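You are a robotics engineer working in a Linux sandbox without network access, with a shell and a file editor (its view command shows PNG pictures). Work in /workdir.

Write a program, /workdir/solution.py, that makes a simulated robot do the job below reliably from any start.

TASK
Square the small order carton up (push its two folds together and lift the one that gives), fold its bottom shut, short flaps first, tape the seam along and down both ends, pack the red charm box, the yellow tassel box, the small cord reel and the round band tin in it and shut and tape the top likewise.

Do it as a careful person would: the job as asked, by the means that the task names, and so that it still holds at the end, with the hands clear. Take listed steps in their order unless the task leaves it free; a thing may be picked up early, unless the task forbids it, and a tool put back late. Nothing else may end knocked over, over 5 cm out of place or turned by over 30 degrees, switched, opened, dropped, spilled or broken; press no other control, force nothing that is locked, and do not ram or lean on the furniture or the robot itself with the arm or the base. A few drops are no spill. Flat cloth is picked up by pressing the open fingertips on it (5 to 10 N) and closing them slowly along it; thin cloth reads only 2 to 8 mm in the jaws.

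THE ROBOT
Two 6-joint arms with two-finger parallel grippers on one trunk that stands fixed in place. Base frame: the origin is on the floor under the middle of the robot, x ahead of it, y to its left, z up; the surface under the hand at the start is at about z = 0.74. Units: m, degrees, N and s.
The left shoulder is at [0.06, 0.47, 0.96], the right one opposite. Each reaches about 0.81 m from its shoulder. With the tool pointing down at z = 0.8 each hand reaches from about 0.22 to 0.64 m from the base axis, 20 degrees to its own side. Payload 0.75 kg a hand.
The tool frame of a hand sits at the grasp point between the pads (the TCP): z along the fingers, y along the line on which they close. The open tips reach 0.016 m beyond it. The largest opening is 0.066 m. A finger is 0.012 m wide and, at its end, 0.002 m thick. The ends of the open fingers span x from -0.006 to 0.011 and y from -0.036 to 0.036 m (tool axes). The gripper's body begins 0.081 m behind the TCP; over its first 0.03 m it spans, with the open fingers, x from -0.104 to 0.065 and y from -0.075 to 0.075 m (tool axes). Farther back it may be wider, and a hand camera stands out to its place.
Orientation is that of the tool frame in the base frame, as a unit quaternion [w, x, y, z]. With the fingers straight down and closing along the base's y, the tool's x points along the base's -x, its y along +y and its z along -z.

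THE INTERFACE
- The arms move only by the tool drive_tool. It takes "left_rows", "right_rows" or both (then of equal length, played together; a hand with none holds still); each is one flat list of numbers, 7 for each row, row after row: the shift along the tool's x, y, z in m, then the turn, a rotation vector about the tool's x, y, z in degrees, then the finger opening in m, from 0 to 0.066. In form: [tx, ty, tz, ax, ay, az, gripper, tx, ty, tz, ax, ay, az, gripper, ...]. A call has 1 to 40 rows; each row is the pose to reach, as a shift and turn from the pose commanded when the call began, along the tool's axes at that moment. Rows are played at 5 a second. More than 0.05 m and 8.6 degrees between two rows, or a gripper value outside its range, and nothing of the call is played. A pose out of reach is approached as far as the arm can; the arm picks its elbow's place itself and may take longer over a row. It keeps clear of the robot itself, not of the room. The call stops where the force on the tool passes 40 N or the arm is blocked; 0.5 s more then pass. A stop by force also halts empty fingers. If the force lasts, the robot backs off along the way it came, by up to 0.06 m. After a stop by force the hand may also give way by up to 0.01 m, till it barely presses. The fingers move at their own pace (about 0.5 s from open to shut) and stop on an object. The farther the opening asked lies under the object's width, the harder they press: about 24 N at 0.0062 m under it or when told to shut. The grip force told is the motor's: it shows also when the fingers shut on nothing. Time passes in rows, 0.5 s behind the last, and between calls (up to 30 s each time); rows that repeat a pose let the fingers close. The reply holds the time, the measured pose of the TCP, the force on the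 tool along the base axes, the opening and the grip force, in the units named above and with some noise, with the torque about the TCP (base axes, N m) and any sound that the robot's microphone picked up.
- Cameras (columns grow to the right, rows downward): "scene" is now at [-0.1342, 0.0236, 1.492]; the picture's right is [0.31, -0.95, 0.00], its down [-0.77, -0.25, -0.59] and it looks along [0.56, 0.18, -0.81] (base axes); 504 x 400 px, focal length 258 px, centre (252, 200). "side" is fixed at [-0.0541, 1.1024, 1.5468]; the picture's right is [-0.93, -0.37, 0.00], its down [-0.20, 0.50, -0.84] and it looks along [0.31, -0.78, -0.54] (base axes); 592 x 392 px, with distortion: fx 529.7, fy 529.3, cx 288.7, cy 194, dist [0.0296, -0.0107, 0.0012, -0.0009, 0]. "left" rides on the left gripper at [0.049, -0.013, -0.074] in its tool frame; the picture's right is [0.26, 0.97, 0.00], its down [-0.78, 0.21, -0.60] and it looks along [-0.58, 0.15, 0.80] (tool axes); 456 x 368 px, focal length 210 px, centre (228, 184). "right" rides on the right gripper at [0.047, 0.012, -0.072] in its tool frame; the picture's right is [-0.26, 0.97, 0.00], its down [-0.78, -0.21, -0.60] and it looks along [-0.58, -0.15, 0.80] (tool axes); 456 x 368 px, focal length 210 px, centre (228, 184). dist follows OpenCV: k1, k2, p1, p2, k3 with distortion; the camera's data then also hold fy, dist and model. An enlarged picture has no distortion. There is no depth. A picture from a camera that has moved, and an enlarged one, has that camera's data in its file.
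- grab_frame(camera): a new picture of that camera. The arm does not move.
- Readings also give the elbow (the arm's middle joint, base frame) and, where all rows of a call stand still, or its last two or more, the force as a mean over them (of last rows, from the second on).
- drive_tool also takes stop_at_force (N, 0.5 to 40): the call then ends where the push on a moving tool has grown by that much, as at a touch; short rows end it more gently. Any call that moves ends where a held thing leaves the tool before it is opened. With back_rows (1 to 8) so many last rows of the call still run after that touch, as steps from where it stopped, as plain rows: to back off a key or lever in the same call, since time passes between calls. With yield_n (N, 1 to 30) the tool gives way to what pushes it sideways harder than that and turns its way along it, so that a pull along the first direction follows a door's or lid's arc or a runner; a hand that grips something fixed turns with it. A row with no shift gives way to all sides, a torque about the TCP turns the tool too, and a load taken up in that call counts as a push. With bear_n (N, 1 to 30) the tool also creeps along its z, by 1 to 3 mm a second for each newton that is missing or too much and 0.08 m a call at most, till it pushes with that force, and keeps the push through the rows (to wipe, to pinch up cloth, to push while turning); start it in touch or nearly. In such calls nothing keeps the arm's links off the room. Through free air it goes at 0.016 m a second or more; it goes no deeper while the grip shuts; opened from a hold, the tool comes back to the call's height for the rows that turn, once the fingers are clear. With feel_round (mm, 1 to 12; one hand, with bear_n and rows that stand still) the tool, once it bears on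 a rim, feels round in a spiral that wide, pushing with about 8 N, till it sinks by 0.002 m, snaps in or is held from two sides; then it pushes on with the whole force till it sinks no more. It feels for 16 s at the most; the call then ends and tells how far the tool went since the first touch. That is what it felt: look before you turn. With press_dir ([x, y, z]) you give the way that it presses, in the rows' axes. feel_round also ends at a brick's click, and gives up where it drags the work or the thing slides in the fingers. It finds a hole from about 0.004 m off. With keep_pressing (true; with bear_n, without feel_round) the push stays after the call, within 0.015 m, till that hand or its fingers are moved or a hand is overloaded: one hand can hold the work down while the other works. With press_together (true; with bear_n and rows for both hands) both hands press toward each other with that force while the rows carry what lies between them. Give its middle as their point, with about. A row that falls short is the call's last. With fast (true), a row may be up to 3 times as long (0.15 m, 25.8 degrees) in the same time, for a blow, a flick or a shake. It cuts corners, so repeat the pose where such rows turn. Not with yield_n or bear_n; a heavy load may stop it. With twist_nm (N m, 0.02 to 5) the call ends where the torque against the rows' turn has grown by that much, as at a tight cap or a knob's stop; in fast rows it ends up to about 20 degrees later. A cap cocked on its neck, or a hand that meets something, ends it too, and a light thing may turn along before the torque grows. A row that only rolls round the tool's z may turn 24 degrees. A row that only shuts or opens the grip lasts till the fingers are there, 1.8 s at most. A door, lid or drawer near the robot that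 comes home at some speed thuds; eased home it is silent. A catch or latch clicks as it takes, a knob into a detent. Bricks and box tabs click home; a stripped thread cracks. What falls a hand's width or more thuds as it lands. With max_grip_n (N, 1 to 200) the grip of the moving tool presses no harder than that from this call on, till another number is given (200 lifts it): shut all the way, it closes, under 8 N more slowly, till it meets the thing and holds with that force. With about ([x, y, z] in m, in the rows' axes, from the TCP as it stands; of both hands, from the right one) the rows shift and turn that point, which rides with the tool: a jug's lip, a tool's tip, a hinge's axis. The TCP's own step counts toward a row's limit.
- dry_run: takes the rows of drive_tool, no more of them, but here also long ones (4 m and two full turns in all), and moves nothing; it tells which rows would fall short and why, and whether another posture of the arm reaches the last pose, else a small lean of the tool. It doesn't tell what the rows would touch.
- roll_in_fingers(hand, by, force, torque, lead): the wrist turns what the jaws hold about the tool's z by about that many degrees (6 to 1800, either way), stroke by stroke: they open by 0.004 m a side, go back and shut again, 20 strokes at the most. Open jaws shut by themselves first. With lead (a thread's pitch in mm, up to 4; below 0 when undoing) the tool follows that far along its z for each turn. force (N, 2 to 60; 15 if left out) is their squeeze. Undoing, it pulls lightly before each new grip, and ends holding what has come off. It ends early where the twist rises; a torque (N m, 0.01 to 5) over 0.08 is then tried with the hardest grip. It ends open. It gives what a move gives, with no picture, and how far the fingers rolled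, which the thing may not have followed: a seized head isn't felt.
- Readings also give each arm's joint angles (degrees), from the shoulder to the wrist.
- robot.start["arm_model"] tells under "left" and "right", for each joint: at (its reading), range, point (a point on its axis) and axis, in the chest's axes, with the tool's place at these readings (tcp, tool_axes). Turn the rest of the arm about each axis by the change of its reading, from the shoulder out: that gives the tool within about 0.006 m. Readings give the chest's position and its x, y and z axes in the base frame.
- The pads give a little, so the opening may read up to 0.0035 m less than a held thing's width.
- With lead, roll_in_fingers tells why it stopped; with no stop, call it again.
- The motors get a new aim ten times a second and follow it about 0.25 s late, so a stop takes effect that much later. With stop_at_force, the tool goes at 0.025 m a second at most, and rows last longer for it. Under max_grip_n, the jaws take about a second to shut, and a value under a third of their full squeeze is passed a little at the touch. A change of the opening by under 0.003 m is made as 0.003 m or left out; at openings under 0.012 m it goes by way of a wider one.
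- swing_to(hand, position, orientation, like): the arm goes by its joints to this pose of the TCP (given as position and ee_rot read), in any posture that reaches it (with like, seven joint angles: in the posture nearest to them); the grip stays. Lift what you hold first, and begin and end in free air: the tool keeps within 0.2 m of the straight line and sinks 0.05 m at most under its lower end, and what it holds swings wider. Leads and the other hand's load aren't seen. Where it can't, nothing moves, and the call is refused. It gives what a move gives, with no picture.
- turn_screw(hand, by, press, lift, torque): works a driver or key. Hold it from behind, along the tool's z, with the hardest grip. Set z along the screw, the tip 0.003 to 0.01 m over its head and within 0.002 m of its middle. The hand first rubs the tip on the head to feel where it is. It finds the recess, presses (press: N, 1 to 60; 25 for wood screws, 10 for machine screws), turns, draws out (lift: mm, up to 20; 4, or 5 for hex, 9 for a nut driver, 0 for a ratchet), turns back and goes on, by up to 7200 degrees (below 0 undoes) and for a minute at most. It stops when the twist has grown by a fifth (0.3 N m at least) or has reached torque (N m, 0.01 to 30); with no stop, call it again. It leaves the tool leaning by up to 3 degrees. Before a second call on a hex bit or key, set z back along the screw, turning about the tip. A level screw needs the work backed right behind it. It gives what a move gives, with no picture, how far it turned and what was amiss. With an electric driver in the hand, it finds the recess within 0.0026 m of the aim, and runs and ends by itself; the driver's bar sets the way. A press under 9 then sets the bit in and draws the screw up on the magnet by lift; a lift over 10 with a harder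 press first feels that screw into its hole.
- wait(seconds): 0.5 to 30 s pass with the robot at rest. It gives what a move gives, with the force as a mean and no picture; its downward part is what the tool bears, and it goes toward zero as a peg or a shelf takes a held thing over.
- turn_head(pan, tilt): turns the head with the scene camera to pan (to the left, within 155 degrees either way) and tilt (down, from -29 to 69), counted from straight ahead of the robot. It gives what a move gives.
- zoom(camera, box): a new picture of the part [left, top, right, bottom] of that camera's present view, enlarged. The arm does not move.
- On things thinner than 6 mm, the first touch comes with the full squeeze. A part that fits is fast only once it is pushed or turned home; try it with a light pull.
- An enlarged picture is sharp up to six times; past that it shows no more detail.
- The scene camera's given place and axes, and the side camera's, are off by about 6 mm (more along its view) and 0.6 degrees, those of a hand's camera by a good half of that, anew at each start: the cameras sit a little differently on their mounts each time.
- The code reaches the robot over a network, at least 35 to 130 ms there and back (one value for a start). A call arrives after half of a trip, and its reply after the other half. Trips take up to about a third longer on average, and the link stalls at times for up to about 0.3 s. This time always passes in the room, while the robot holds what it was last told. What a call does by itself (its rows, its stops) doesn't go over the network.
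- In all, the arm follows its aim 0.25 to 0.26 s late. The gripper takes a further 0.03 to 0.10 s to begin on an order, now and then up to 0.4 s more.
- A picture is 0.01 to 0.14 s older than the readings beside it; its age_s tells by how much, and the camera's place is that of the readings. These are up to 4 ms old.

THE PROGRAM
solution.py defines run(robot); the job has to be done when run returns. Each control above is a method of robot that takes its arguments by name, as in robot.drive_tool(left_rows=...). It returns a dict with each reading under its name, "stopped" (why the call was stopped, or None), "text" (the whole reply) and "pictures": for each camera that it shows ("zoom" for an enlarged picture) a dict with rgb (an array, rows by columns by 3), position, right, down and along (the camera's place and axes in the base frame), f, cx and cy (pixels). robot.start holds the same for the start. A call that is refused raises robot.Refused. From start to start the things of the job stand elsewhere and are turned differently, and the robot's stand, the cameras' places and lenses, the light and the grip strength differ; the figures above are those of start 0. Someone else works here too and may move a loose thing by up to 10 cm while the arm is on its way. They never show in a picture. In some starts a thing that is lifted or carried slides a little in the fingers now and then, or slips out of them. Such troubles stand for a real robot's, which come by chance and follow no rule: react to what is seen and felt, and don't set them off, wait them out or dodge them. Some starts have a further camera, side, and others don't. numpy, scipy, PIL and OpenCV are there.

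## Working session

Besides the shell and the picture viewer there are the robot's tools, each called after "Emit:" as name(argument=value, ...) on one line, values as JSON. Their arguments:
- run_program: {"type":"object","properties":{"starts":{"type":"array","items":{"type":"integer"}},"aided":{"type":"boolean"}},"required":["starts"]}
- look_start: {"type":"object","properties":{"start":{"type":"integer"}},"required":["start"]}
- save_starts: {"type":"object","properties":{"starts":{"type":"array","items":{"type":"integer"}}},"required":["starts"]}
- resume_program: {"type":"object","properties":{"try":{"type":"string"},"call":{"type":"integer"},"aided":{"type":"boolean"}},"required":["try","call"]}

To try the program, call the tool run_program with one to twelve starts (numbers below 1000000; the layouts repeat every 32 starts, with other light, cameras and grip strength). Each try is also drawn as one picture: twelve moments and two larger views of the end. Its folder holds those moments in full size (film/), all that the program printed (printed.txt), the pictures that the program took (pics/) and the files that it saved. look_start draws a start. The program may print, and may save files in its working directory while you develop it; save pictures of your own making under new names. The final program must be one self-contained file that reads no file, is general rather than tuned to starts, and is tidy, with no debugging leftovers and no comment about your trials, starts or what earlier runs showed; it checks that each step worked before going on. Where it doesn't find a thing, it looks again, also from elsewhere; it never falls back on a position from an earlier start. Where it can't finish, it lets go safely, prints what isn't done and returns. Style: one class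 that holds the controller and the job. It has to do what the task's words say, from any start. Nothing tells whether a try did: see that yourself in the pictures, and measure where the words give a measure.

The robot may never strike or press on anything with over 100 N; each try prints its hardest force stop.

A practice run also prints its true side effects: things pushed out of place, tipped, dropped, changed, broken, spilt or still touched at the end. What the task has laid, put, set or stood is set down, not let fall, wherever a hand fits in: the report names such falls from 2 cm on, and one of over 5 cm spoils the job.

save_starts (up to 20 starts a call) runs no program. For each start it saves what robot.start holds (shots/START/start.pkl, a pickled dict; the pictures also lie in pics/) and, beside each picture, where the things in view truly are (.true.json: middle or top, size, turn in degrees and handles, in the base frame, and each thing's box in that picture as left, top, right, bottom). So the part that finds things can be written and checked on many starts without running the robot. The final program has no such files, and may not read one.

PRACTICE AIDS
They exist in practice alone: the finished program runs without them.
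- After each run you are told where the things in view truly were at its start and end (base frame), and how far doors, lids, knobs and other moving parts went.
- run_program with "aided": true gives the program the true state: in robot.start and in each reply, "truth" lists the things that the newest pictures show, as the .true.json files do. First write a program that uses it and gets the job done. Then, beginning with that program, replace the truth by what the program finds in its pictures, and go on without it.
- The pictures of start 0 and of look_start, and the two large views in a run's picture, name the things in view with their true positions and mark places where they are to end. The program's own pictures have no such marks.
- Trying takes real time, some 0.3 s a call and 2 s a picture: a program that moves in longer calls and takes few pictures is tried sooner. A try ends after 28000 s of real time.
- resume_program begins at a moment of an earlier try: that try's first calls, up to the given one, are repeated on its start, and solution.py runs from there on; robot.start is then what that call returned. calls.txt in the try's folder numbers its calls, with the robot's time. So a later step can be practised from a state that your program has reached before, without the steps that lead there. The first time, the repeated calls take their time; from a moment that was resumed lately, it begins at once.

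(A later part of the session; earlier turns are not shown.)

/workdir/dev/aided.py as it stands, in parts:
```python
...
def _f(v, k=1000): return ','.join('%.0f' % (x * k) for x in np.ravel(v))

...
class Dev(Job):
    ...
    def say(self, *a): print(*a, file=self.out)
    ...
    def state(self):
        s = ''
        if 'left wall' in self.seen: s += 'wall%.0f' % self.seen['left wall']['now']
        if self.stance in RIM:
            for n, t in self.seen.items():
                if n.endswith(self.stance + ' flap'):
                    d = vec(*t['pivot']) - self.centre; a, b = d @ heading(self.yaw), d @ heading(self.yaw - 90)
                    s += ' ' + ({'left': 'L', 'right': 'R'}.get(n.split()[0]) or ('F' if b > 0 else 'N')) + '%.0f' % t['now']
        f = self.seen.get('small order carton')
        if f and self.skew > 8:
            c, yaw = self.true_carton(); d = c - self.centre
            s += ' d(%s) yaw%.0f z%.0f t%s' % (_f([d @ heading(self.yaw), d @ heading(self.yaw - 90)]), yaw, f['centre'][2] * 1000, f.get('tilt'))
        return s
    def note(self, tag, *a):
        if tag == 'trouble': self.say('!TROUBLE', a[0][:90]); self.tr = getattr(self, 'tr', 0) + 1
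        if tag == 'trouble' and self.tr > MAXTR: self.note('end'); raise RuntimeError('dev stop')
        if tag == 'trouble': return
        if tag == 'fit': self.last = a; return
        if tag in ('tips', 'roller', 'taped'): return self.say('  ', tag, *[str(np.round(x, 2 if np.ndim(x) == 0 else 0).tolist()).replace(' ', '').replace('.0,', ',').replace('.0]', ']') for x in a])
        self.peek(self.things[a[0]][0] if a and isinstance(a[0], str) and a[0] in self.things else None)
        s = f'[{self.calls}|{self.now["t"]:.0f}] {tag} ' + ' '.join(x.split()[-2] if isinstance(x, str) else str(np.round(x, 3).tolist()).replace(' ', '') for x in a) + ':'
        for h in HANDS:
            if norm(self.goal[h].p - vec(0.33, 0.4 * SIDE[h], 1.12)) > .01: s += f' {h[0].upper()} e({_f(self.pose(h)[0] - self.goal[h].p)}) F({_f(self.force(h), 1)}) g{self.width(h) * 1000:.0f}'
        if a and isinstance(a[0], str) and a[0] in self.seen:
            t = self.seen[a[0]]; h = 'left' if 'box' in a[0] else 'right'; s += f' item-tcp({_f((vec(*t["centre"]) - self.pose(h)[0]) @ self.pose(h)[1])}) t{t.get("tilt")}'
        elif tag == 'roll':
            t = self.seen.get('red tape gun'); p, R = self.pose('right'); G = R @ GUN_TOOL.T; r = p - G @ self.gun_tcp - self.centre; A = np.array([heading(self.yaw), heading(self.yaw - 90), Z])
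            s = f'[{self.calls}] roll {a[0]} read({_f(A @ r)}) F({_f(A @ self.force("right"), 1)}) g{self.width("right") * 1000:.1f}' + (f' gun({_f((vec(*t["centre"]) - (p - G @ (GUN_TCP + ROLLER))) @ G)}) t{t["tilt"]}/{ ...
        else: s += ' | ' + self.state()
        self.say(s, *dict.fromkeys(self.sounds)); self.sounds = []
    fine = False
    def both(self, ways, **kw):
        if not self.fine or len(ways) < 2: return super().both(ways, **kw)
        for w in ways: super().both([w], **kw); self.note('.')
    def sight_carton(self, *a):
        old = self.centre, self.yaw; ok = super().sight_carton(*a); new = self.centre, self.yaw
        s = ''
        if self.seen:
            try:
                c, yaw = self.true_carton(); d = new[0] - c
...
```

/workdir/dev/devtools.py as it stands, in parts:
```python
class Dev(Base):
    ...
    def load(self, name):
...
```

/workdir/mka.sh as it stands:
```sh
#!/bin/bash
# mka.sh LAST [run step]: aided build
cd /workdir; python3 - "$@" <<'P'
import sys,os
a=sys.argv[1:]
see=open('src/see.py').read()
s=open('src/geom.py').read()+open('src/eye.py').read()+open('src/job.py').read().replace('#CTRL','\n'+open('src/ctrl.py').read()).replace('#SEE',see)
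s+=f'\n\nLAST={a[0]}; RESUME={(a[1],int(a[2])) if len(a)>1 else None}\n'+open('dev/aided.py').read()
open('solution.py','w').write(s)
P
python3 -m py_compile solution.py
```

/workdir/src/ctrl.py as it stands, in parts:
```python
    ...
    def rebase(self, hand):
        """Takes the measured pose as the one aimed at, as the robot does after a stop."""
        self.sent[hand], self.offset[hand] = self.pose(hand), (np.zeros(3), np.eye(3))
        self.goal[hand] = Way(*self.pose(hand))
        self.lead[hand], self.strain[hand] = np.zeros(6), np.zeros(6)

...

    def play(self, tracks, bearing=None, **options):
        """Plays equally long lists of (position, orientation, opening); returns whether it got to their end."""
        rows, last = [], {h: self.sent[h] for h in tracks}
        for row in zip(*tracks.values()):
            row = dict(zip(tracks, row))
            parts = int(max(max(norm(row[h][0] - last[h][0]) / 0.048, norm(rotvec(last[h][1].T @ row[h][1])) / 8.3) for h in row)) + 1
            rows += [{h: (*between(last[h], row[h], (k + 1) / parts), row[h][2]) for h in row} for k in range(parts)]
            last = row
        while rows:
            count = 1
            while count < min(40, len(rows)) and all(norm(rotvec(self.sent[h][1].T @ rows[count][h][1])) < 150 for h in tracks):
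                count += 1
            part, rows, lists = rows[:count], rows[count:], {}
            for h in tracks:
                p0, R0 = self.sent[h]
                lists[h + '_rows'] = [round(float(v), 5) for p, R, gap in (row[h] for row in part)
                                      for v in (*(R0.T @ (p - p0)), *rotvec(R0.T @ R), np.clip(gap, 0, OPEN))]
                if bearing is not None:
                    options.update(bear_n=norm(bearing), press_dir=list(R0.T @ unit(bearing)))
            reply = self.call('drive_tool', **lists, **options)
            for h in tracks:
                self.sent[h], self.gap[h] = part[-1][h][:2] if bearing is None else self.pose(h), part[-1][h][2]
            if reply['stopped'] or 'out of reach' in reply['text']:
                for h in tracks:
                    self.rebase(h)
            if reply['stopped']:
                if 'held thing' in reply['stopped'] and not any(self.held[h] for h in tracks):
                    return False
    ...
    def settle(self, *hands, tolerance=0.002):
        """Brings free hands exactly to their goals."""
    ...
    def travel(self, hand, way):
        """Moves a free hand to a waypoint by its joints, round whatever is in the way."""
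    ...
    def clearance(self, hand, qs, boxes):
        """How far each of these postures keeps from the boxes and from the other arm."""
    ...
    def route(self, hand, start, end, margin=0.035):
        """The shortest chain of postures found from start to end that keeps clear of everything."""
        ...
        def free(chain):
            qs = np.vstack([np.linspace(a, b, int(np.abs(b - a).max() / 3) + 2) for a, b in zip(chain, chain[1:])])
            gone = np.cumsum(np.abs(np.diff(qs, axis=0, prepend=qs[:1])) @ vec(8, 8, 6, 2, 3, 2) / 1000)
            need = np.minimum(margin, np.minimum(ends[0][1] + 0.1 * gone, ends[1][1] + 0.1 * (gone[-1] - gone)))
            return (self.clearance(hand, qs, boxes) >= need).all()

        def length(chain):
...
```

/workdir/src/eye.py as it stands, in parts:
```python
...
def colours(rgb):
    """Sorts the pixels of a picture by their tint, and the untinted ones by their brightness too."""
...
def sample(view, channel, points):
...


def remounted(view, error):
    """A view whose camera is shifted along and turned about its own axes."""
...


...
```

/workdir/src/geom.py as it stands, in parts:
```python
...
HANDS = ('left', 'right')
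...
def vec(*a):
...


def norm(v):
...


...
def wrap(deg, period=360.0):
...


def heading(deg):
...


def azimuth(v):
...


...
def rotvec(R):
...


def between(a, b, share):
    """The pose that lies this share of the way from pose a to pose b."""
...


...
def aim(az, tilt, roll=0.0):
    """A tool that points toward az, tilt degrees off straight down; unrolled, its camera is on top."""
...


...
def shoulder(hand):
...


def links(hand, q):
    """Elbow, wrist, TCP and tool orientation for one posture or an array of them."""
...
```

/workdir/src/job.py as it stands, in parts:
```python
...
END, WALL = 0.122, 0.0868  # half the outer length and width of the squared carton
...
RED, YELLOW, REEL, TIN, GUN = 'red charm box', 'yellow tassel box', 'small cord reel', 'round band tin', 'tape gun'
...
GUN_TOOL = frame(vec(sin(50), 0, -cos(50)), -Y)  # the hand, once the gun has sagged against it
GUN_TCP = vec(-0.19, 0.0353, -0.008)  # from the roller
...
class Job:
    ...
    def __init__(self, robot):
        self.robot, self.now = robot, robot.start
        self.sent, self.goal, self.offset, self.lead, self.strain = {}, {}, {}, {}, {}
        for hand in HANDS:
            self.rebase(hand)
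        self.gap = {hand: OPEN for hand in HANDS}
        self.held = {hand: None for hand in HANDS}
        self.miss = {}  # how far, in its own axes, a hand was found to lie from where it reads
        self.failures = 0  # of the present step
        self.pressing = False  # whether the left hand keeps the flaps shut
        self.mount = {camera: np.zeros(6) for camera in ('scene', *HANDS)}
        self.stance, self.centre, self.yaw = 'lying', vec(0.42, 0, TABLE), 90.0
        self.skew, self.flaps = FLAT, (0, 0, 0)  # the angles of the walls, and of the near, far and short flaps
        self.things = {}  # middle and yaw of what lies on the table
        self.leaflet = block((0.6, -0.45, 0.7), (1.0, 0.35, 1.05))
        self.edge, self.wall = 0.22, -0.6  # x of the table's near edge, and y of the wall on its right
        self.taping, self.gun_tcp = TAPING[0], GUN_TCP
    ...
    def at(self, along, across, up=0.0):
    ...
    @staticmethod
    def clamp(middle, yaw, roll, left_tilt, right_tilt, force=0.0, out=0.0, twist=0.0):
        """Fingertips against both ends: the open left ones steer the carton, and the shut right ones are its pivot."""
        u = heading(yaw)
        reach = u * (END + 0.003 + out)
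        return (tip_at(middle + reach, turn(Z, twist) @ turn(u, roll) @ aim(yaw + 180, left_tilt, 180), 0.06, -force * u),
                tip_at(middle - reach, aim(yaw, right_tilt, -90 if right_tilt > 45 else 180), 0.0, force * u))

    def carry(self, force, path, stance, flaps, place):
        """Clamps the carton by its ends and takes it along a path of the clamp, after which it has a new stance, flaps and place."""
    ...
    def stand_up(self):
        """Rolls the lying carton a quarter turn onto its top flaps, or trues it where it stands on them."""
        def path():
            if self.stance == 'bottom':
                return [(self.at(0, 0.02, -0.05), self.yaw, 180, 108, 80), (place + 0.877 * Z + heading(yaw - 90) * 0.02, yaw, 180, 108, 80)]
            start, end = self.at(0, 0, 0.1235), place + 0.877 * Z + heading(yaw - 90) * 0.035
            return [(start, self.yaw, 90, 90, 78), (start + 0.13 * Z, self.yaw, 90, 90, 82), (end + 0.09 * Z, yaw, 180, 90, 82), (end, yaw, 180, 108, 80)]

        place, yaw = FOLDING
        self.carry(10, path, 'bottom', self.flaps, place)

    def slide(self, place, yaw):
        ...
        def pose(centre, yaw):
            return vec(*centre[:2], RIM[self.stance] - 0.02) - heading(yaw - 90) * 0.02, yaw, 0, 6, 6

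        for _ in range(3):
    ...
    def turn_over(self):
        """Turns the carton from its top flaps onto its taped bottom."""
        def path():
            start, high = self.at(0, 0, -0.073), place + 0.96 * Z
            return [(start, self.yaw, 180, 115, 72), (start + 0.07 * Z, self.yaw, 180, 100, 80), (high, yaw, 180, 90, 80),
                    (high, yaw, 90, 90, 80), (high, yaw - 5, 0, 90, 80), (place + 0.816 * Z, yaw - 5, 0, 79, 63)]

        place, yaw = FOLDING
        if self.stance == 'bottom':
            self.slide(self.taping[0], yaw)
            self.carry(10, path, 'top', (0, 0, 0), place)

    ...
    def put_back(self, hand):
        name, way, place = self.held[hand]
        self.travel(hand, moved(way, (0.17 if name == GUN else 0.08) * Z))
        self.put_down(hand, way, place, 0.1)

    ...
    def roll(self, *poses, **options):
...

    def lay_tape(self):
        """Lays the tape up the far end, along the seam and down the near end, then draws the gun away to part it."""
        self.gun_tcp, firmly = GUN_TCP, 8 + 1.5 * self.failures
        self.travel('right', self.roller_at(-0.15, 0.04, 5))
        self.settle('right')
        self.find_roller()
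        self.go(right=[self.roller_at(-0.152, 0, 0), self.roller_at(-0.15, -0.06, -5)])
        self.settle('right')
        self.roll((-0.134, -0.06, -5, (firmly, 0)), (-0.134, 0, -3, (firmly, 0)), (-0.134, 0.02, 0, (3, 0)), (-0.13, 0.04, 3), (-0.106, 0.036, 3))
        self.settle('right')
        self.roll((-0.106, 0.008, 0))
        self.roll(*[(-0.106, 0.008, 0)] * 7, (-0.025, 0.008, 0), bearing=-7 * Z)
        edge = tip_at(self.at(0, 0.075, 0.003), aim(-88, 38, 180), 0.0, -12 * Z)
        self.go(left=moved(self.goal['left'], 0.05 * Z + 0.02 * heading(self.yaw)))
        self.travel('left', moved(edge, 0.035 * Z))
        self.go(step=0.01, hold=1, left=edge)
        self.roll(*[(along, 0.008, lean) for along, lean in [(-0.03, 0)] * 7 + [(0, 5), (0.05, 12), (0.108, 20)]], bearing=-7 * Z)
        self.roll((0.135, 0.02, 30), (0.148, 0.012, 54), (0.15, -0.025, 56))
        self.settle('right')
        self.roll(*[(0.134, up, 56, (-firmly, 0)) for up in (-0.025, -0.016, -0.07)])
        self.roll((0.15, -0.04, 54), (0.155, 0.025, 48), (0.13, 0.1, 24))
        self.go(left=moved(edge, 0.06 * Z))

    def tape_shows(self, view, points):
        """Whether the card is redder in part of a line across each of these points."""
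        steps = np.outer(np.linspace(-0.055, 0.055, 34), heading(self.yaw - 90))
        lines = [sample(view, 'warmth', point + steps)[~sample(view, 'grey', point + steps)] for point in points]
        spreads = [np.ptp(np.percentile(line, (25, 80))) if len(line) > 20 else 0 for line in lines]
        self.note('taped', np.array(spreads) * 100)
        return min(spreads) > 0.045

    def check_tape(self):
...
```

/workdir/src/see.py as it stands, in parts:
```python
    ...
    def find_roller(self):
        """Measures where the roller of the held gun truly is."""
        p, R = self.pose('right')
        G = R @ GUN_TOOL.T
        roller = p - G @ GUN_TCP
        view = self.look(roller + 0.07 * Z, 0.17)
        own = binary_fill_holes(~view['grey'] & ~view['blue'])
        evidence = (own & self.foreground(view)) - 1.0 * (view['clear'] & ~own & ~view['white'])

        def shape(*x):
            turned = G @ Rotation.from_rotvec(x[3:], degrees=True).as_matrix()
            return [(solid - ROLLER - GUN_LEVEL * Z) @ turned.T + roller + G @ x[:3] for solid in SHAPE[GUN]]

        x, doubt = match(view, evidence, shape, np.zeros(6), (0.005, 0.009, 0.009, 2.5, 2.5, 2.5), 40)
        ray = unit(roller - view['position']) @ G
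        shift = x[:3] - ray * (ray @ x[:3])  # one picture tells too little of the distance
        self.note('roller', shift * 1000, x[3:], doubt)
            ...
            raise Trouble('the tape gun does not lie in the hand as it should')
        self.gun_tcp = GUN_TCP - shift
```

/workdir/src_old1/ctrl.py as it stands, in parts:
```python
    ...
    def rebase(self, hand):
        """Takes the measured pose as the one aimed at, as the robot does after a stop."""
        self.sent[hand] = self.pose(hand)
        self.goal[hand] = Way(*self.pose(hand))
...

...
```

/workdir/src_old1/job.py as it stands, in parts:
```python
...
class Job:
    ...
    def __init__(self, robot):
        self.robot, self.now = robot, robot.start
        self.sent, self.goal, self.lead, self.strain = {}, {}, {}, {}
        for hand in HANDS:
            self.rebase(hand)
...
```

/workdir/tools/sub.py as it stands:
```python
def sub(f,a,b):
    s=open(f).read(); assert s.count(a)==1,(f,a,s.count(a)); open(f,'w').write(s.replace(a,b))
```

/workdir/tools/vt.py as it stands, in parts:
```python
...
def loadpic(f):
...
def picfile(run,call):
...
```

```bash
cd /workdir && python3 - <<'E'
exec(open('tools/sub.py').read())
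sub('src/ctrl.py',"self.sent[hand], self.offset[hand] = self.pose(hand), (np.zeros(3), np.eye(3))","self.sent[hand] = self.pose(hand)")
sub('src/job.py',"self.sent, self.goal, self.offset, self.lead, self.strain = {}, {}, {}, {}, {}","self.sent, self.goal, self.lead, self.strain = {}, {}, {}, {}\n        self.offset = {hand: (np.zeros(3), np.eye(3)) for hand in HANDS}")
s=open('src/ctrl.py').read()
a=s.index("        rows, last = [], {h: self.sent[h]"); b=s.index("            part, rows, lists =")
s=s[:a]+'''        rows = [dict(zip(tracks, row)) for row in zip(*tracks.values())]
        while rows:
            rows = self.subdivided(rows)
            count = 1
            while count < min(40, len(rows)) and all(norm(rotvec(self.sent[h][1].T @ rows[count][h][1])) < 150 for h in tracks):
                count += 1
'''+s[b:]
s=s.replace('''    def play(''','''    def subdivided(self, rows):
        """The rows, with more put in where a step is longer than the robot takes."""
        fine = []
        for last, row in zip([self.sent, *rows], rows):
            parts = int(max(max(norm(row[h][0] - last[h][0]) / 0.048, norm(rotvec(last[h][1].T @ row[h][1])) / 8.3) for h in row)) + 1
            fine += [{h: (*between(last[h], row[h], (k + 1) / parts), row[h][2]) for h in row} for k in range(parts)]
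        return fine

    def play(''')
open('src/ctrl.py','w').write(s)
sub('src/ctrl.py',"""            for h in tracks:
                self.sent[h], self.gap[h] = part[-1][h][:2] if bearing is None else self.pose(h), part[-1][h][2]
            if reply['stopped'] or 'out of reach' in reply['text']:
                for h in tracks:
                    self.rebase(h)
            if reply['stopped']:
""","""            followed = bearing is None and 'out of reach' not in reply['text']  # otherwise the robot aims at where it is
            for h in tracks:
                self.sent[h], self.gap[h] = part[-1][h][:2] if followed else self.pose(h), part[-1][h][2]
            if reply['stopped']:
                for h in tracks:
                    self.rebase(h)
""")
sub('src/ctrl.py',"""            return (self.clearance(hand, qs, boxes) >= need).all()
""","""            reach = np.linalg.norm((links(hand, qs)[1] - shoulder(hand))[:, :2], axis=1)
            return reach.min() >= min(0.14, reach[0], reach[-1]) - 0.01 and (self.clearance(hand, qs, boxes) >= need).all()
""")
# turn-over
sub('src/job.py',"""    def clamp(middle, yaw, roll, left_tilt, right_tilt, force=0.0, out=0.0, twist=0.0):
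        \"\"\"Fingertips against both ends: the open left ones steer the carton, and the shut right ones are its pivot.\"\"\"
""","""    def clamp(middle, yaw, roll, left_tilt, right_tilt, right_roll, gap, force=0.0, out=0.0, twist=0.0):
        \"\"\"Fingertips against both ends: the open left ones steer the carton, and the shut right ones are its pivot.\"\"\"
""")
sub('src/job.py',"aim(yaw + 180, left_tilt, 180), 0.06, -force * u),","aim(yaw + 180, left_tilt, 180), gap, -force * u),")
sub('src/job.py',"aim(yaw, right_tilt, -90 if right_tilt > 45 else 180), 0.0","aim(yaw, right_tilt, right_roll), 0.0")
sub('src/job.py',"""        self.carry(10, path, 'bottom', self.flaps, place)""","""        self.carry(10, lambda: [(*pose, -90, 0.06) for pose in path()], 'bottom', self.flaps, place)""")
sub('src/job.py',"yaw, 0, 6, 6\n","yaw, 0, 6, 6, 180, 0.06\n")
sub('src/job.py',"""            start, high = self.at(0, 0, -0.073), place + 0.96 * Z
            return [(start, self.yaw, 180, 115, 72), (start + 0.07 * Z, self.yaw, 180, 100, 80), (high, yaw, 180, 90, 80),
                    (high, yaw, 90, 90, 80), (high, yaw - 5, 0, 90, 80), (place + 0.816 * Z, yaw - 5, 0, 79, 63)]
""","""            start, high = self.at(0, 0, -0.075), place + 0.96 * Z
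            poses = [(start, self.yaw, 180, 112, 78), (start + 0.07 * Z, self.yaw, 180, 100, 82), (high, yaw, 180, 90, 82),
                     (high, yaw, 90, 90, 82), (high, yaw - 5, 0, 90, 82), (place + 0.816 * Z, yaw - 5, 0, 79, 63)]
            return [(*pose, pose[2] - 90, 0.035) for pose in poses]
""")
sub('src/job.py',"self.carry(10, path, 'top'","self.carry(12, path, 'top'")
# taping
sub('src/job.py',"""    def lay_tape(self):""","""    def roll_on_wall(self, side, lean, heights):
        \"\"\"Feels for the near (side 1) or far (-1) end wall with the roller, and rolls over it.\"\"\"
        force = -side * (7.5 + self.failures), 0
        self.settle('right')
        self.roll((side * (END + 0.012), heights[0], lean, force))
        p, R = self.pose('right')
        along = (p - R @ GUN_TOOL.T @ self.gun_tcp - self.centre) @ heading(self.yaw)
        self.roll(*[(along, up, lean, force) for up in heights])

    def lay_tape(self):""")
sub('src/job.py',"self.gun_tcp, firmly = GUN_TCP, 8 + 1.5 * self.failures","self.gun_tcp = GUN_TCP")
sub('src/job.py',"""        self.settle('right')
        self.roll((-0.134, -0.06, -5, (firmly, 0)), (-0.134, 0, -3, (firmly, 0)), (-0.134, 0.02, 0, (3, 0)),""","""        self.roll_on_wall(-1, -4, (-0.06, 0))
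        self.roll((-0.134, 0.02, 0, (3, 0)),""")
sub('src/job.py',"""(0.15, -0.025, 56))
        self.settle('right')
        self.roll(*[(0.134, up, 56, (-firmly, 0)) for up in (-0.025, -0.016, -0.07)])
""","""(0.15, -0.03, 56))
        self.roll_on_wall(1, 56, (-0.03, -0.01, -0.065))
""")
sub('src/job.py',"(0.108, 20)]], bearing=-7 * Z)","(0.126, 20)]], bearing=-6 * Z)")
sub('src/job.py',"(-0.025, 0.008, 0), bearing=-7 * Z)","(-0.025, 0.008, 0), bearing=-6 * Z)")
sub('src/job.py','''"""Whether the card is redder in part of a line across each of these points."""''','''"""Whether the card is redder, or gleams, in part of a line across each of these points."""''')
sub('src/job.py',"""        lines = [sample(view, 'warmth', point + steps)[~sample(view, 'grey', point + steps)] for point in points]
        spreads = [np.ptp(np.percentile(line, (25, 80))) if len(line) > 20 else 0 for line in lines]
        self.note('taped', np.array(spreads) * 100)
        return min(spreads) > 0.045
""","""        contrasts = []
        for line in np.array(points)[:, None] + steps:
            card = line[~sample(view, 'grey', line) | sample(view, 'white', line)]
            contrasts.append(len(card) > 20 and max(np.ptp(np.percentile(sample(view, channel, card), (25, 80))) / least
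                                                    for channel, least in (('warmth', 0.045), ('light', 0.12))))
        self.note('taped', np.array(contrasts, float) * 10)
        return min(contrasts) > 1
""")
# gun home
sub('src/job.py',"""        name, way, place = self.held[hand]
        self.travel(""","""        name, way, place = self.held[hand]
        self.travel(""")
sub('dev/aided.py',"""        f = self.seen.get('small order carton')
""","""        if 'left wall' in self.seen and 'right wall' in self.seen and self.skew > 8:
            dz = self.seen['left wall']['centre'][2] - self.seen['right wall']['centre'][2]
            if abs(dz) > .004: s += ' pitch%.0f' % (dz * 1000)
        f = self.seen.get('small order carton')
""")
sub('dev/aided.py',"""t{t.get("tilt")}'
        elif tag""","""t{t.get("tilt")}'
        elif a and isinstance(a[0], str) and a[0] == GUN: s += ' gunyaw%.0f/%s tool%.0f' % (self.things[GUN][1], self.T.get('red tape gun', {}).get('yaw'), wrap(azimuth(self.goal['right'].R[:, 1]) + 90, 180))
        elif tag""")
sub('dev/aided.py',"    fine = False\n","""    def route(self, hand, start, end, *a):
        chain = super().route(hand, start, end, *a)
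        if chain and len(chain) > 2 and self.held[hand]: self.say('   route', *[_f(q, 1) for q in chain])
        return chain
    fine = False
""")
E
python3 - <<'E'
import os; os.chdir('/workdir')
exec(open('tools/vt.py').read())
m=pickle.load(open('runs/072_start3/st7.pkl','rb'))['mount']['scene']
calls=[l.split() for l in open('runs/072_start3/calls.txt')]; z=[int(c[0]) for c in calls if c[3]=='zoom' and 200<int(c[0])<212]; print(z)
v=remounted(loadpic(picfile('072_start3',z[1])),m); v.update(colours(v['rgb'])); C=vec(.389,-.084,.927); u,n=heading(151),heading(61)
for ch in ('warmth','light'):
    print([int(100*np.ptp(np.percentile(sample(v,ch,p+np.outer(np.linspace(-.055,.055,34),n)),(25,80)))) for p in [C+u*a for a in np.linspace(-.108,.108,10)]+[C+u*.122-Z*a for a in (.012,.025,.038)]])
E
grep -n "^## 8" runs/072_start6/log.txt; ./mka.sh 9 072_start6 8
```

```text
[208, 209, 211]
[20, 20, 19, 19, 18, 16, 14, 10, 6, 3, 1, 1, 1]
[14, 13, 13, 13, 12, 9, 4, 2, 11, 21, 3, 4, 3]
89:## 8 turn the carton over @231
```

Emit:
resume_program(try="072_start6", call=231, aided=true)

```text
start 6: the program ran to its end; ended at 489 s after 38 calls; force stops 0; side effects: none; picture: runs/073_start6/film.png
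truly, at the start (base frame, m): small order carton middle [0.466, -0.043, 0.742], turned -82.0 degrees; red charm box middle [0.368, 0.224, 0.758], turned 154.0 degrees; small order carton inside top [0.422, -0.049, 0.828], turned -82.0 degrees; yellow tassel box middle [0.508, 0.327, 0.756], turned 67.0 degrees; small cord reel middle [0.324, -0.385, 0.759], turned 87.0 degrees; round band tin middle [0.577, -0.363, 0.755], turned -115.0 degrees; small order carton back bottom flap middle [0.397, -0.224, 0.752], turned to 0.0 degrees (shut 90.0, open 0.0); small order carton front bottom flap middle [0.373, -0.056, 0.742], turned to 0.0 degrees (shut 90.0, open 0.0); small order carton left bottom flap middle [0.372, -0.02, 0.749], turned to 0.0 degrees (shut 90.0, open 0.0); small order carton back wall middle [0.49, -0.211, 0.752], turned to 178.0 degrees (shut 90.0, open 0.0); small order carton left wall middle [0.461, -0.008, 0.749], turned to 2.0 degrees (shut 90.0, open 0.0); small order carton back top flap middle [0.582, -0.198, 0.752], turned to 0.0 degrees (shut 90.0, open 0.0); small order carton front top flap middle [0.559, -0.03, 0.742], turned to 0.0 degrees (shut 90.0, open 0.0); small order carton left top flap middle [0.551, 0.004, 0.749], turned to 0.0 degrees (shut 90.0, open 0.0)
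truly, at the end (base frame, m): small order carton middle [0.466, 0.031, 0.792], turned -88.0 degrees; red charm box middle [0.366, 0.246, 0.758], turned 154.0 degrees; small order carton inside top [0.379, 0.027, 0.748], turned -88.0 degrees; yellow tassel box middle [0.508, 0.327, 0.756], turned 67.0 degrees; small cord reel middle [0.324, -0.385, 0.759], turned 87.0 degrees; round band tin middle [0.624, -0.389, 0.755], turned -113.0 degrees; small order carton left top flap middle [0.374, 0.147, 0.882], turned to -1.1 degrees (shut 90.0, open 0.0); small order carton right top flap middle [0.384, -0.098, 0.882], turned to 0.0 degrees (shut 90.0, open 0.0); small order carton right wall middle [0.384, -0.098, 0.792], turned to 87.7 degrees (shut 90.0, open 0.0); small order carton left wall middle [0.374, 0.146, 0.792], turned to 87.7 degrees (shut 90.0, open 0.0); small order carton right bottom flap middle [0.381, -0.055, 0.75], turned to 96.0 degrees (shut 90.0, open 0.0); small order carton left bottom flap middle [0.377, 0.103, 0.75], turned to 95.2 degrees (shut 90.0, open 0.0); small order carton front top flap middle [0.465, 0.031, 0.886], turned to 1.3 degrees (shut 90.0, open 0.0); small order carton back top flap middle [0.293, 0.017, 0.886], turned to 1.2 degrees (shut 90.0, open 0.0); small order carton back wall middle [0.292, 0.017, 0.792], turned to 92.3 degrees (shut 90.0, open 0.0); small order carton back bottom flap middle [0.336, 0.019, 0.742], turned to 90.0 degrees (shut 90.0, open 0.0)
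truly, parts that move: small order carton back bottom flap turns from 90 (shut) to 0 (open) degrees: 0 at the start, 0 to 90.5 on the way, 90 at the end; small order carton front bottom flap turns from 90 (shut) to 0 (open) degrees: 0 at the start, 0 to 90.6 on the way, 90.3 at the end; small order carton left bottom flap turns from 90 (shut) to 0 (open) degrees: 0 at the start, 0 to 158 on the way, 95.2 at the end; small order carton back wall turns from 90 (shut) to 0 (open) degrees: 178 at the start, 45 to 178 on the way, 92.3 at the end; small order carton left wall turns from 90 (shut) to 0 (open) degrees: 2 at the start, 2 to 135 on the way, 87.7 at the end; small order carton back top flap turns from 90 (shut) to 0 (open) degrees: 0 at the start, -1.8 to 10 on the way, 1.2 at the end; small order carton front top flap turns from 90 (shut) to 0 (open) degrees: 0 at the start, -0.3 to 15.4 on the way, 1.3 at the end; small order carton left top flap turns from 90 (shut) to 0 (open) degrees: 0 at the start, -1.2 to 0 on the way, -1.1 at the end
```

```bash
cd /workdir && python3 tools/lg.py
```

```text
073_start6
#8@231
[234] carton 2% wall88 R98 L97 N90 F90 d(1,-3) yaw149 s91
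[239] clamped : L e(-1,0,1) F(-11,14,2) g60 R e(7,-5,3) F(14,-4,-2) g0 | wall88 L97 R98 N90 F90 d(0,-8) yaw148
[241] clamped : L e(0,0,1) F(-12,14,3) g60 R e(7,-6,3) F(14,-5,-2) g0 | wall88 L97 R98 N90 F90 d(-1,-10) yaw148
[243] clamped : L e(4,1,6) F(-5,17,6) g60 R e(8,-3,10) F(6,-9,0) g0 | wall88 L97 R98 N90 F90 d(6,-10) yaw102 z891 t96
[246] carton 2% wall88 L97 R98 N90 F90 d(7,-13) yaw102 s90
[251] carton 2% wall88 R98 L97 F90 N90 d(3,-5) yaw102 s91
[256] clamped : L e(-2,4,-6) F(-4,16,1) g35 R e(-2,-1,1) F(2,-14,3) g0 | wall88 L97 R98 N90 F90 pitch4 d(4,-2) yaw102 z878 t90
[258] clamped : L e(-5,2,-7) F(0,7,-2) g35 R e(-1,1,-1) F(3,-9,-3) g0 | wall88 L97 R98 N90 F90 pitch4 d(5,-1) yaw102 z947 t90
[260] clamped : L e(-8,-2,-5) F(1,8,-2) g35 R e(1,-1,3) F(0,-9,-2) g0 | wall88 R98 L97 N90 F90 d(108,27) yaw103 z987 t89
[262] clamped : L e(-10,0,-4) F(-2,9,-2) g35 R e(6,0,6) F(2,-11,0) g0 | wall88 L97 R98 N90 N90 pitch-6 d(107,82) yaw101 z879 t2
[264] clamped : L e(-7,-1,-5) F(-2,8,1) g35 R e(3,-1,1) F(3,-9,-2) g0 | wall88 L96 F90 N90 pitch10 d(85,191) yaw93 z929 t91
[266] clamped : L e(-2,0,2) F(-6,17,16) g35 R e(0,3,5) F(-2,-12,2) g0 | wall88 L-1 R-0 F1 pitch4 d(4,-4) yaw92 z794 t90
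[269] carton 2% wall88 L-1 R0 F1 N1 d(3,-4) yaw92 s88
```

```bash
cd /workdir && ./mka.sh 99
```

```text
(no output)
```

Emit:
run_program(starts=[13,3,24,18], aided=true)

```text
start 13: the program ran to its end; ended at 186 s after 142 calls; force stops 3, the hardest at 42 N; side effects: none; picture: runs/074_start13/film.png
truly, at the start (base frame, m): small order carton middle [0.39, 0.114, 0.742], turned -79.0 degrees; red charm box middle [0.389, 0.304, 0.758], turned 25.0 degrees; small order carton inside top [0.346, 0.105, 0.828], turned -79.0 degrees; yellow tassel box middle [0.441, 0.459, 0.756], turned -27.0 degrees; small cord reel middle [0.359, -0.315, 0.759], turned -93.0 degrees; round band tin middle [0.447, -0.239, 0.755], turned -118.0 degrees; small order carton back bottom flap middle [0.332, -0.071, 0.752], turned to 0.0 degrees (shut 90.0, open 0.0); small order carton back wall middle [0.424, -0.052, 0.752], turned to 178.0 degrees (shut 90.0, open 0.0); small order carton front bottom flap middle [0.298, 0.096, 0.742], turned to 0.0 degrees (shut 90.0, open 0.0); small order carton left bottom flap middle [0.295, 0.131, 0.749], turned to 0.0 degrees (shut 90.0, open 0.0); small order carton left wall middle [0.383, 0.149, 0.749], turned to 2.0 degrees (shut 90.0, open 0.0); small order carton left top flap middle [0.471, 0.166, 0.749], turned to 0.0 degrees (shut 90.0, open 0.0); small order carton back top flap middle [0.516, -0.034, 0.752], turned to 0.0 degrees (shut 90.0, open 0.0); small order carton front top flap middle [0.482, 0.133, 0.742], turned to 0.0 degrees (shut 90.0, open 0.0)
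truly, at the end (base frame, m): small order carton middle [0.384, 0.115, 0.742], turned -80.0 degrees; red charm box middle [0.382, 0.326, 0.758], turned 26.0 degrees; small order carton inside top [0.34, 0.108, 0.828], turned -80.0 degrees; yellow tassel box middle [0.441, 0.459, 0.756], turned -27.0 degrees; small cord reel middle [0.311, -0.292, 0.759], turned -71.0 degrees; round band tin middle [0.463, -0.268, 0.755], turned 178.0 degrees; small order carton left wall middle [0.379, 0.15, 0.751], turned to 3.9 degrees (shut 90.0, open 0.0); small order carton back wall middle [0.412, -0.052, 0.757], turned to 176.1 degrees (shut 90.0, open 0.0); small order carton left bottom flap middle [0.29, 0.135, 0.751], turned to 0.2 degrees (shut 90.0, open 0.0); small order carton left top flap middle [0.467, 0.165, 0.751], turned to 0.1 degrees (shut 90.0, open 0.0); small order carton right bottom flap middle [0.33, -0.102, 0.748], turned to 0.2 degrees (shut 90.0, open 0.0); small order carton back top flap middle [0.505, -0.036, 0.757], turned to 0.1 degrees (shut 90.0, open 0.0); small order carton front bottom flap middle [0.292, 0.1, 0.742], turned to 0.3 degrees (shut 90.0, open 0.0); small order carton front top flap middle [0.477, 0.131, 0.742], turned to 0.1 degrees (shut 90.0, open 0.0); small order carton back bottom flap middle [0.32, -0.067, 0.757], turned to 0.2 degrees (shut 90.0, open 0.0); red tape gun middle [0.444, -0.428, 0.769], turned -1.0 degrees
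truly, parts that move: small order carton back bottom flap turns from 90 (shut) to 0 (open) degrees: 0 at the start, 0 to 0.2 on the way, 0.2 at the end; small order carton back wall turns from 90 (shut) to 0 (open) degrees: 178 at the start, 152.5 to 178 on the way, 176.1 at the end; small order carton front bottom flap turns from 90 (shut) to 0 (open) degrees: 0 at the start, 0 to 0.3 on the way, 0.3 at the end; small order carton left bottom flap turns from 90 (shut) to 0 (open) degrees: 0 at the start, 0 to 0.2 on the way, 0.2 at the end; small order carton left wall turns from 90 (shut) to 0 (open) degrees: 2 at the start, 2 to 27.5 on the way, 3.9 at the end; small order carton left top flap turns from 90 (shut) to 0 (open) degrees: 0 at the start, 0 to 0.1 on the way, 0.1 at the end; small order carton back top flap turns from 90 (shut) to 0 (open) degrees: 0 at the start, 0 to 0.1 on the way, 0.1 at the end; small order carton front top flap turns from 90 (shut) to 0 (open) degrees: 0 at the start, 0 to 0.1 on the way, 0.1 at the end

start 3: the program ran to its end; ended at 195 s after 121 calls; force stops 1, the hardest at 40 N; side effects: order tassels is still touched; picture: runs/074_start3/film.png
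truly, at the start (base frame, m): small order carton middle [0.482, 0.085, 0.742], turned -90.0 degrees; red charm box middle [0.385, 0.302, 0.758], turned 31.0 degrees; small order carton inside top [0.437, 0.085, 0.828], turned -90.0 degrees; yellow tassel box middle [0.58, 0.335, 0.756], turned -119.0 degrees; small cord reel middle [0.578, -0.247, 0.759], turned -15.0 degrees; round band tin middle [0.444, -0.256, 0.755], turned 23.0 degrees; small order carton back bottom flap middle [0.388, -0.085, 0.752], turned to 0.0 degrees (shut 90.0, open 0.0); small order carton back wall middle [0.482, -0.085, 0.752], turned to 178.0 degrees (shut 90.0, open 0.0); small order carton left bottom flap middle [0.392, 0.12, 0.749], turned to 0.0 degrees (shut 90.0, open 0.0); small order carton left wall middle [0.482, 0.12, 0.749], turned to 2.0 degrees (shut 90.0, open 0.0); small order carton front bottom flap middle [0.388, 0.085, 0.742], turned to 0.0 degrees (shut 90.0, open 0.0); small order carton left top flap middle [0.572, 0.12, 0.749], turned to 0.0 degrees (shut 90.0, open 0.0); small order carton back top flap middle [0.576, -0.085, 0.752], turned to 0.0 degrees (shut 90.0, open 0.0); small order carton front top flap middle [0.576, 0.085, 0.742], turned to 0.0 degrees (shut 90.0, open 0.0); red tape gun middle [0.511, -0.388, 0.769], turned 5.0 degrees; white yarn cone middle [0.757, 0.5, 0.807], turned 90.0 degrees
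truly, at the end (base frame, m): small order carton middle [0.478, 0.157, 0.761], turned -96.0 degrees; red charm box middle [0.386, 0.303, 0.758], turned 31.0 degrees; small order carton inside top [0.433, 0.147, 0.847], turned -96.0 degrees; yellow tassel box middle [0.563, 0.331, 0.767], turned -126.0 degrees; small cord reel middle [0.578, -0.247, 0.759], turned -15.0 degrees; round band tin middle [0.324, -0.287, 0.755], turned 29.0 degrees; small order carton left wall middle [0.482, 0.19, 0.784], turned to 9.1 degrees (shut 90.0, open 0.0); small order carton back wall middle [0.462, -0.013, 0.765], turned to 170.9 degrees (shut 90.0, open 0.0); small order carton left top flap middle [0.571, 0.181, 0.784], turned to -0.7 degrees (shut 90.0, open 0.0); small order carton left bottom flap middle [0.392, 0.198, 0.785], turned to -0.9 degrees (shut 90.0, open 0.0); small order carton right bottom flap middle [0.369, -0.037, 0.743], turned to 0.8 degrees (shut 90.0, open 0.0); small order carton back top flap middle [0.555, -0.022, 0.765], turned to -0.7 degrees (shut 90.0, open 0.0); small order carton back bottom flap middle [0.369, -0.004, 0.766], turned to -0.5 degrees (shut 90.0, open 0.0); small order carton front top flap middle [0.572, 0.148, 0.761], turned to 0.9 degrees (shut 90.0, open 0.0); small order carton front bottom flap middle [0.385, 0.166, 0.763], turned to 1.6 degrees (shut 90.0, open 0.0); red tape gun middle [0.511, -0.388, 0.769], turned 5.0 degrees
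truly, parts that move: small order carton back bottom flap turns from 90 (shut) to 0 (open) degrees: 0 at the start, -1 to 0 on the way, -0.5 at the end; small order carton back wall turns from 90 (shut) to 0 (open) degrees: 178 at the start, 113 to 178 on the way, 170.9 at the end; small order carton left bottom flap turns from 90 (shut) to 0 (open) degrees: 0 at the start, -4.7 to 0 on the way, -0.9 at the end; small order carton left wall turns from 90 (shut) to 0 (open) degrees: 2 at the start, 2 to 67 on the way, 9.1 at the end; small order carton front bottom flap turns from 90 (shut) to 0 (open) degrees: 0 at the start, 0 to 5.2 on the way, 1.6 at the end; small order carton left top flap turns from 90 (shut) to 0 (open) degrees: 0 at the start, -0.7 to 0 on the way, -0.7 at the end; small order carton back top flap turns from 90 (shut) to 0 (open) degrees: 0 at the start, -1.2 to 0 on the way, -0.7 at the end; small order carton front top flap turns from 90 (shut) to 0 (open) degrees: 0 at the start, 0 to 0.9 on the way, 0.9 at the end

start 24: the program ran to its end; ended at 474 s after 300 calls; force stops 0; side effects: order carton front bottom is still touched; picture: runs/074_start24/film.png
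truly, at the start (base frame, m): small order carton middle [0.482, -0.065, 0.742], turned -90.0 degrees; red charm box middle [0.353, 0.168, 0.758], turned 125.0 degrees; small order carton inside top [0.437, -0.065, 0.828], turned -90.0 degrees; yellow tassel box middle [0.481, 0.173, 0.756], turned 112.0 degrees; small cord reel middle [0.327, -0.412, 0.759], turned -28.0 degrees; round band tin middle [0.586, -0.407, 0.755], turned 59.0 degrees; small order carton left bottom flap middle [0.392, -0.03, 0.749], turned to 0.0 degrees (shut 90.0, open 0.0); small order carton front bottom flap middle [0.388, -0.065, 0.742], turned to 0.0 degrees (shut 90.0, open 0.0); small order carton left wall middle [0.482, -0.03, 0.749], turned to 2.0 degrees (shut 90.0, open 0.0); small order carton left top flap middle [0.572, -0.03, 0.749], turned to 0.0 degrees (shut 90.0, open 0.0); small order carton back bottom flap middle [0.388, -0.235, 0.752], turned to 0.0 degrees (shut 90.0, open 0.0); small order carton back wall middle [0.482, -0.235, 0.752], turned to 178.0 degrees (shut 90.0, open 0.0); small order carton front top flap middle [0.576, -0.065, 0.742], turned to 0.0 degrees (shut 90.0, open 0.0); small order carton back top flap middle [0.576, -0.235, 0.752], turned to 0.0 degrees (shut 90.0, open 0.0); red tape gun middle [0.511, -0.538, 0.769], turned 5.0 degrees
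truly, at the end (base frame, m): small order carton middle [0.337, -0.168, 0.876], turned -30.0 degrees; red charm box middle [0.352, 0.25, 0.758], turned 125.0 degrees; small order carton inside top [0.38, -0.093, 0.921], turned -30.0 degrees; yellow tassel box middle [0.522, 0.192, 0.756], turned 111.0 degrees; small cord reel middle [0.327, -0.412, 0.759], turned -28.0 degrees; round band tin middle [0.586, -0.407, 0.755], turned 59.0 degrees; small order carton left bottom flap middle [0.314, -0.056, 0.92], turned to 93.7 degrees (shut 90.0, open 0.0); small order carton front bottom flap middle [0.358, -0.13, 0.927], turned to 90.4 degrees (shut 90.0, open 0.0); small order carton back bottom flap middle [0.408, -0.058, 0.927], turned to 90.3 degrees (shut 90.0, open 0.0); small order carton left wall middle [0.277, -0.033, 0.876], turned to 87.7 degrees (shut 90.0, open 0.0); red tape gun middle [0.495, -0.536, 0.769], turned 12.0 degrees; small order carton back wall middle [0.429, -0.021, 0.876], turned to 92.3 degrees (shut 90.0, open 0.0); small order carton right bottom flap middle [0.452, -0.132, 0.921], turned to 92.3 degrees (shut 90.0, open 0.0); small order carton left top flap middle [0.277, -0.033, 0.787], turned to -0.1 degrees (shut 90.0, open 0.0); small order carton front top flap middle [0.337, -0.167, 0.783], turned to 1.8 degrees (shut 90.0, open 0.0); small order carton back top flap middle [0.429, -0.02, 0.783], turned to -0.1 degrees (shut 90.0, open 0.0)
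truly, parts that move: small order carton left bottom flap turns from 90 (shut) to 0 (open) degrees: 0 at the start, 0 to 159.1 on the way, 93.7 at the end; small order carton front bottom flap turns from 90 (shut) to 0 (open) degrees: 0 at the start, 0 to 90.5 on the way, 90.4 at the end; small order carton left wall turns from 90 (shut) to 0 (open) degrees: 2 at the start, 2 to 135 on the way, 87.7 at the end; small order carton left top flap turns from 90 (shut) to 0 (open) degrees: 0 at the start, -0.1 to 4 on the way, -0.1 at the end; small order carton back bottom flap turns from 90 (shut) to 0 (open) degrees: 0 at the start, 0 to 90.3 on the way, 90.3 at the end; small order carton back wall turns from 90 (shut) to 0 (open) degrees: 178 at the start, 45 to 178 on the way, 92.3 at the end; small order carton front top flap turns from 90 (shut) to 0 (open) degrees: 0 at the start, -11.2 to 3.8 on the way, 1.8 at the end; small order carton back top flap turns from 90 (shut) to 0 (open) degrees: 0 at the start, -2.3 to 5.8 on the way, -0.1 at the end

start 18: the program ran to its end; ended at 279 s after 190 calls; force stops 1, the hardest at 40 N; side effects: none; picture: runs/074_start18/film.png
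truly, at the start (base frame, m): red charm box middle [0.323, 0.231, 0.758], turned 165.0 degrees; small order carton inside top [0.31, 0.041, 0.828], turned -80.0 degrees; yellow tassel box middle [0.596, 0.168, 0.756], turned -22.0 degrees; small cord reel middle [0.355, -0.274, 0.759], turned -73.0 degrees; round band tin middle [0.478, -0.267, 0.755], turned 123.0 degrees; small order carton left top flap middle [0.436, 0.099, 0.749], turned to 0.0 degrees (shut 90.0, open 0.0); small order carton back wall middle [0.383, -0.118, 0.752], turned to 178.0 degrees (shut 90.0, open 0.0); small order carton left wall middle [0.348, 0.084, 0.749], turned to 2.0 degrees (shut 90.0, open 0.0); small order carton back bottom flap middle [0.29, -0.134, 0.752], turned to 0.0 degrees (shut 90.0, open 0.0); small order carton right wall middle [0.389, -0.153, 0.745], turned to 2.0 degrees (shut 90.0, open 0.0); small order carton right bottom flap middle [0.3, -0.168, 0.745], turned to -0.0 degrees (shut 90.0, open 0.0); small order carton front top flap middle [0.446, 0.065, 0.742], turned to 0.0 degrees (shut 90.0, open 0.0); small order carton back top flap middle [0.475, -0.102, 0.752], turned to 0.0 degrees (shut 90.0, open 0.0); small order carton left bottom flap middle [0.259, 0.068, 0.749], turned to 0.0 degrees (shut 90.0, open 0.0); small order carton right top flap middle [0.477, -0.137, 0.745], turned to -0.0 degrees (shut 90.0, open 0.0); small order carton front bottom flap middle [0.261, 0.033, 0.742], turned to 0.0 degrees (shut 90.0, open 0.0)
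truly, at the end (base frame, m): small order carton middle [0.251, -0.023, 0.876], turned -51.0 degrees; red charm box middle [0.302, 0.258, 0.758], turned 165.0 degrees; small order carton inside top [0.318, 0.032, 0.921], turned -51.0 degrees; yellow tassel box middle [0.596, 0.168, 0.756], turned -22.0 degrees; small cord reel middle [0.344, -0.298, 0.759], turned -104.0 degrees; round band tin middle [0.494, -0.284, 0.755], turned 105.0 degrees; small order carton right wall middle [0.406, -0.08, 0.876], turned to 76.1 degrees (shut 90.0, open 0.0); small order carton left wall middle [0.253, 0.11, 0.876], turned to 76.1 degrees (shut 90.0, open 0.0); small order carton left bottom flap middle [0.253, 0.11, 0.966], turned to 0.0 degrees (shut 90.0, open 0.0); small order carton right bottom flap middle [0.406, -0.08, 0.966], turned to -0.0 degrees (shut 90.0, open 0.0); small order carton right top flap middle [0.406, -0.08, 0.787], turned to 0.0 degrees (shut 90.0, open 0.0); small order carton left top flap middle [0.253, 0.11, 0.787], turned to -0.0 degrees (shut 90.0, open 0.0); small order carton back wall middle [0.408, 0.053, 0.876], turned to 103.9 degrees (shut 90.0, open 0.0); small order carton back bottom flap middle [0.408, 0.053, 0.97], turned to 0.1 degrees (shut 90.0, open 0.0); small order carton front bottom flap middle [0.251, -0.023, 0.97], turned to 0.3 degrees (shut 90.0, open 0.0); small order carton back top flap middle [0.408, 0.053, 0.783], turned to 0.1 degrees (shut 90.0, open 0.0)
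truly, parts that move: small order carton left top flap turns from 90 (shut) to 0 (open) degrees: 0 at the start, 0 to 0 on the way, -0 at the end; small order carton back wall turns from 90 (shut) to 0 (open) degrees: 178 at the start, 45 to 178 on the way, 103.9 at the end; small order carton left wall turns from 90 (shut) to 0 (open) degrees: 2 at the start, 2 to 135 on the way, 76.1 at the end; small order carton back bottom flap turns from 90 (shut) to 0 (open) degrees: 0 at the start, 0 to 0.1 on the way, 0.1 at the end; small order carton right wall turns from 90 (shut) to 0 (open) degrees: 2 at the start, 2 to 135 on the way, 76.1 at the end; small order carton right bottom flap turns from 90 (shut) to 0 (open) degrees: -0 at the start, -0 to -0 on the way, -0 at the end; small order carton front top flap turns from 90 (shut) to 0 (open) degrees: 0 at the start, 0 to 1.4 on the way, 1 at the end; small order carton back top flap turns from 90 (shut) to 0 (open) degrees: 0 at the start, 0 to 0.1 on the way, 0.1 at the end
```

```bash
cd /workdir && python3 tools/sum.py | grep -v '^ *$'
```

```text
074_start13 head -1,-1,0 -0.4 edge 0.23 wall -0.67 asidecharm asideband asidecord 
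  2@97 STOP 108 stopped in row 5 (left hand): the force on the tool passed its limit at 40 N (the readings are from
  2@97 STOP 127 stopped in row 4 (left hand): the force on the tool passed its limit at 40 N (the readings are from
  <2@97 131 2% E(-13,-6,-2)  | [4, 0, 0]> 
  2@97 STOP 141 stopped in row 4 (left hand): the force on the tool passed its limit at 42 N (the readings are from
  2@97 FAILED RuntimeError('dev stop') ['attempt:606', 'note:1384']
  END 2@97 
074_start18 head -2,-2,0 -0.3 edge 0.22 wall -0.68 asidecharm asideband asidecord 
  2@103 STOP 114 stopped in row 6 (left hand): the force on the tool passed its limit at 40 N (the readings are from
  2:w80 <3@142 156 3% E(-16,2,-2) wall79 R-0 F0 L0 N0 d(17,-66) yaw129 | [98, 3, 0]> <3@142 158 3% E(-19,2,-2) wall78 R-0 F0 L0 N0 d(17,-3) yaw129 | [100, 3, 2]> <3@142 160 3% E(-24,0,-1) wall76 R-0 F0 L0 N0 d(18,-3) yaw129 z876 t89 | [102, 1, 1]> <3@142 162 3% E(-23,0,-1) wall76 R-0 F0 L0 N0 d(24,-1) yaw129 z876 t89 | [102, 1, 1]> <3@142 164 2% E(-21,-1,0) wall76 R-0 L0 F0 N0 d(23,1) yaw129 | [103, 5, 0]> 3:w76 <4@164 169 2% E(-21,-1,0) wall76 L0 R-0 N0 F0 d(21,1) yaw129 | [103, 5, 0]> 
  4@164 TEXT 170 left hand out of reach, approached as far as the arm can: row 1 (row 1: the arm would meet the robot's body; short by 0.012 m and
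  4@164 TEXT 171 left hand out of reach, approached as far as the arm can: row 1 (row 1: the arm would meet the robot's body; short by 0.028 m and
  4@164 TEXT 172 left hand out of reach, approached as far as the arm can: row 1 (row 1: the arm would meet the robot's body; short by 0.029 m and
  4@164 TEXT 173 left hand out of reach, approached as far as the arm can: row 1 (row 1: the arm would meet the robot's body; short by 0.03 m and 1
  4@164 !TROUBLE the hands do not hold the carton by its ends
  <4@164 180 2% E(-21,-2,0) wall76 L0 R-0 F0 N0 d(21,1) yaw129 | [102, 5, 0]> <4@164 184 2% E(-21,-2,0) wall76 L0 R-0 F0 N0 d(21,2) yaw129 | [103, 5, 0]> 
  4@164 TEXT 185 left hand out of reach, approached as far as the arm can: row 1 (row 1: the arm would meet the robot's body; short by 0.01 m and 1
  4@164 TEXT 186 left hand out of reach, approached as far as the arm can: row 1 (row 1: the arm would meet the robot's body; short by 0.029 m and
  4@164 TEXT 187 left hand out of reach, approached as far as the arm can: row 1 (row 1: the arm would meet the robot's body; short by 0.028 m and
  4@164 TEXT 188 left hand out of reach, approached as far as the arm can: row 1 (row 1: the arm would meet the robot's body; short by 0.031 m and
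  4@164 !TROUBLE the hands do not hold the carton by its ends
  4@164 FAILED RuntimeError('dev stop') ['attempt:606', 'note:1384']
  END 4@164 
074_start24 head -1,0,0 -0.3 edge 0.28 wall -0.78 asidetassel asidetassel asidecharm 2:w78 3:w90 4:L94,R92,w88 6:F53,L94,N53,R92,w88 
  7@189 !TROUBLE the tape does not cover the seam and the near end
  7@189 FAILED RuntimeError('dev stop') ['attempt:606', 'note:1384']
  END 7@189 
074_start3 head -4,-1,0 -0.5 edge 0.28 wall -0.63 asideband <2@57 82 5% E(8,-2,-7) wall9 pitch40 d(138,-16) yaw95 z760 t9 | [12, 0, 0]> 
  2@57 !TROUBLE the carton sank back
  <2@57 85 4% E(8,-2,-7) wall9 d(77,-8) yaw95 z760 t9 | [11, 0, 0]> 
  2@57 TEXT 86 right hand out of reach, approached as far as the arm can: row 17 (row 17: joint 2 at its end (1 is at the shoulder); short by 0.0
  2@57 STOP 106 stopped in row 7 (left hand): the force on the tool passed its limit at 40 N (the readings are from
  <2@57 110 6% E(-12,-8,-11) wall9 | [4, 0, 0]> 
  2@57 !TROUBLE the left hand did not get down to the table
  2@57 FAILED RuntimeError('dev stop') ['attempt:606', 'note:1384']
  END 2@57 
```

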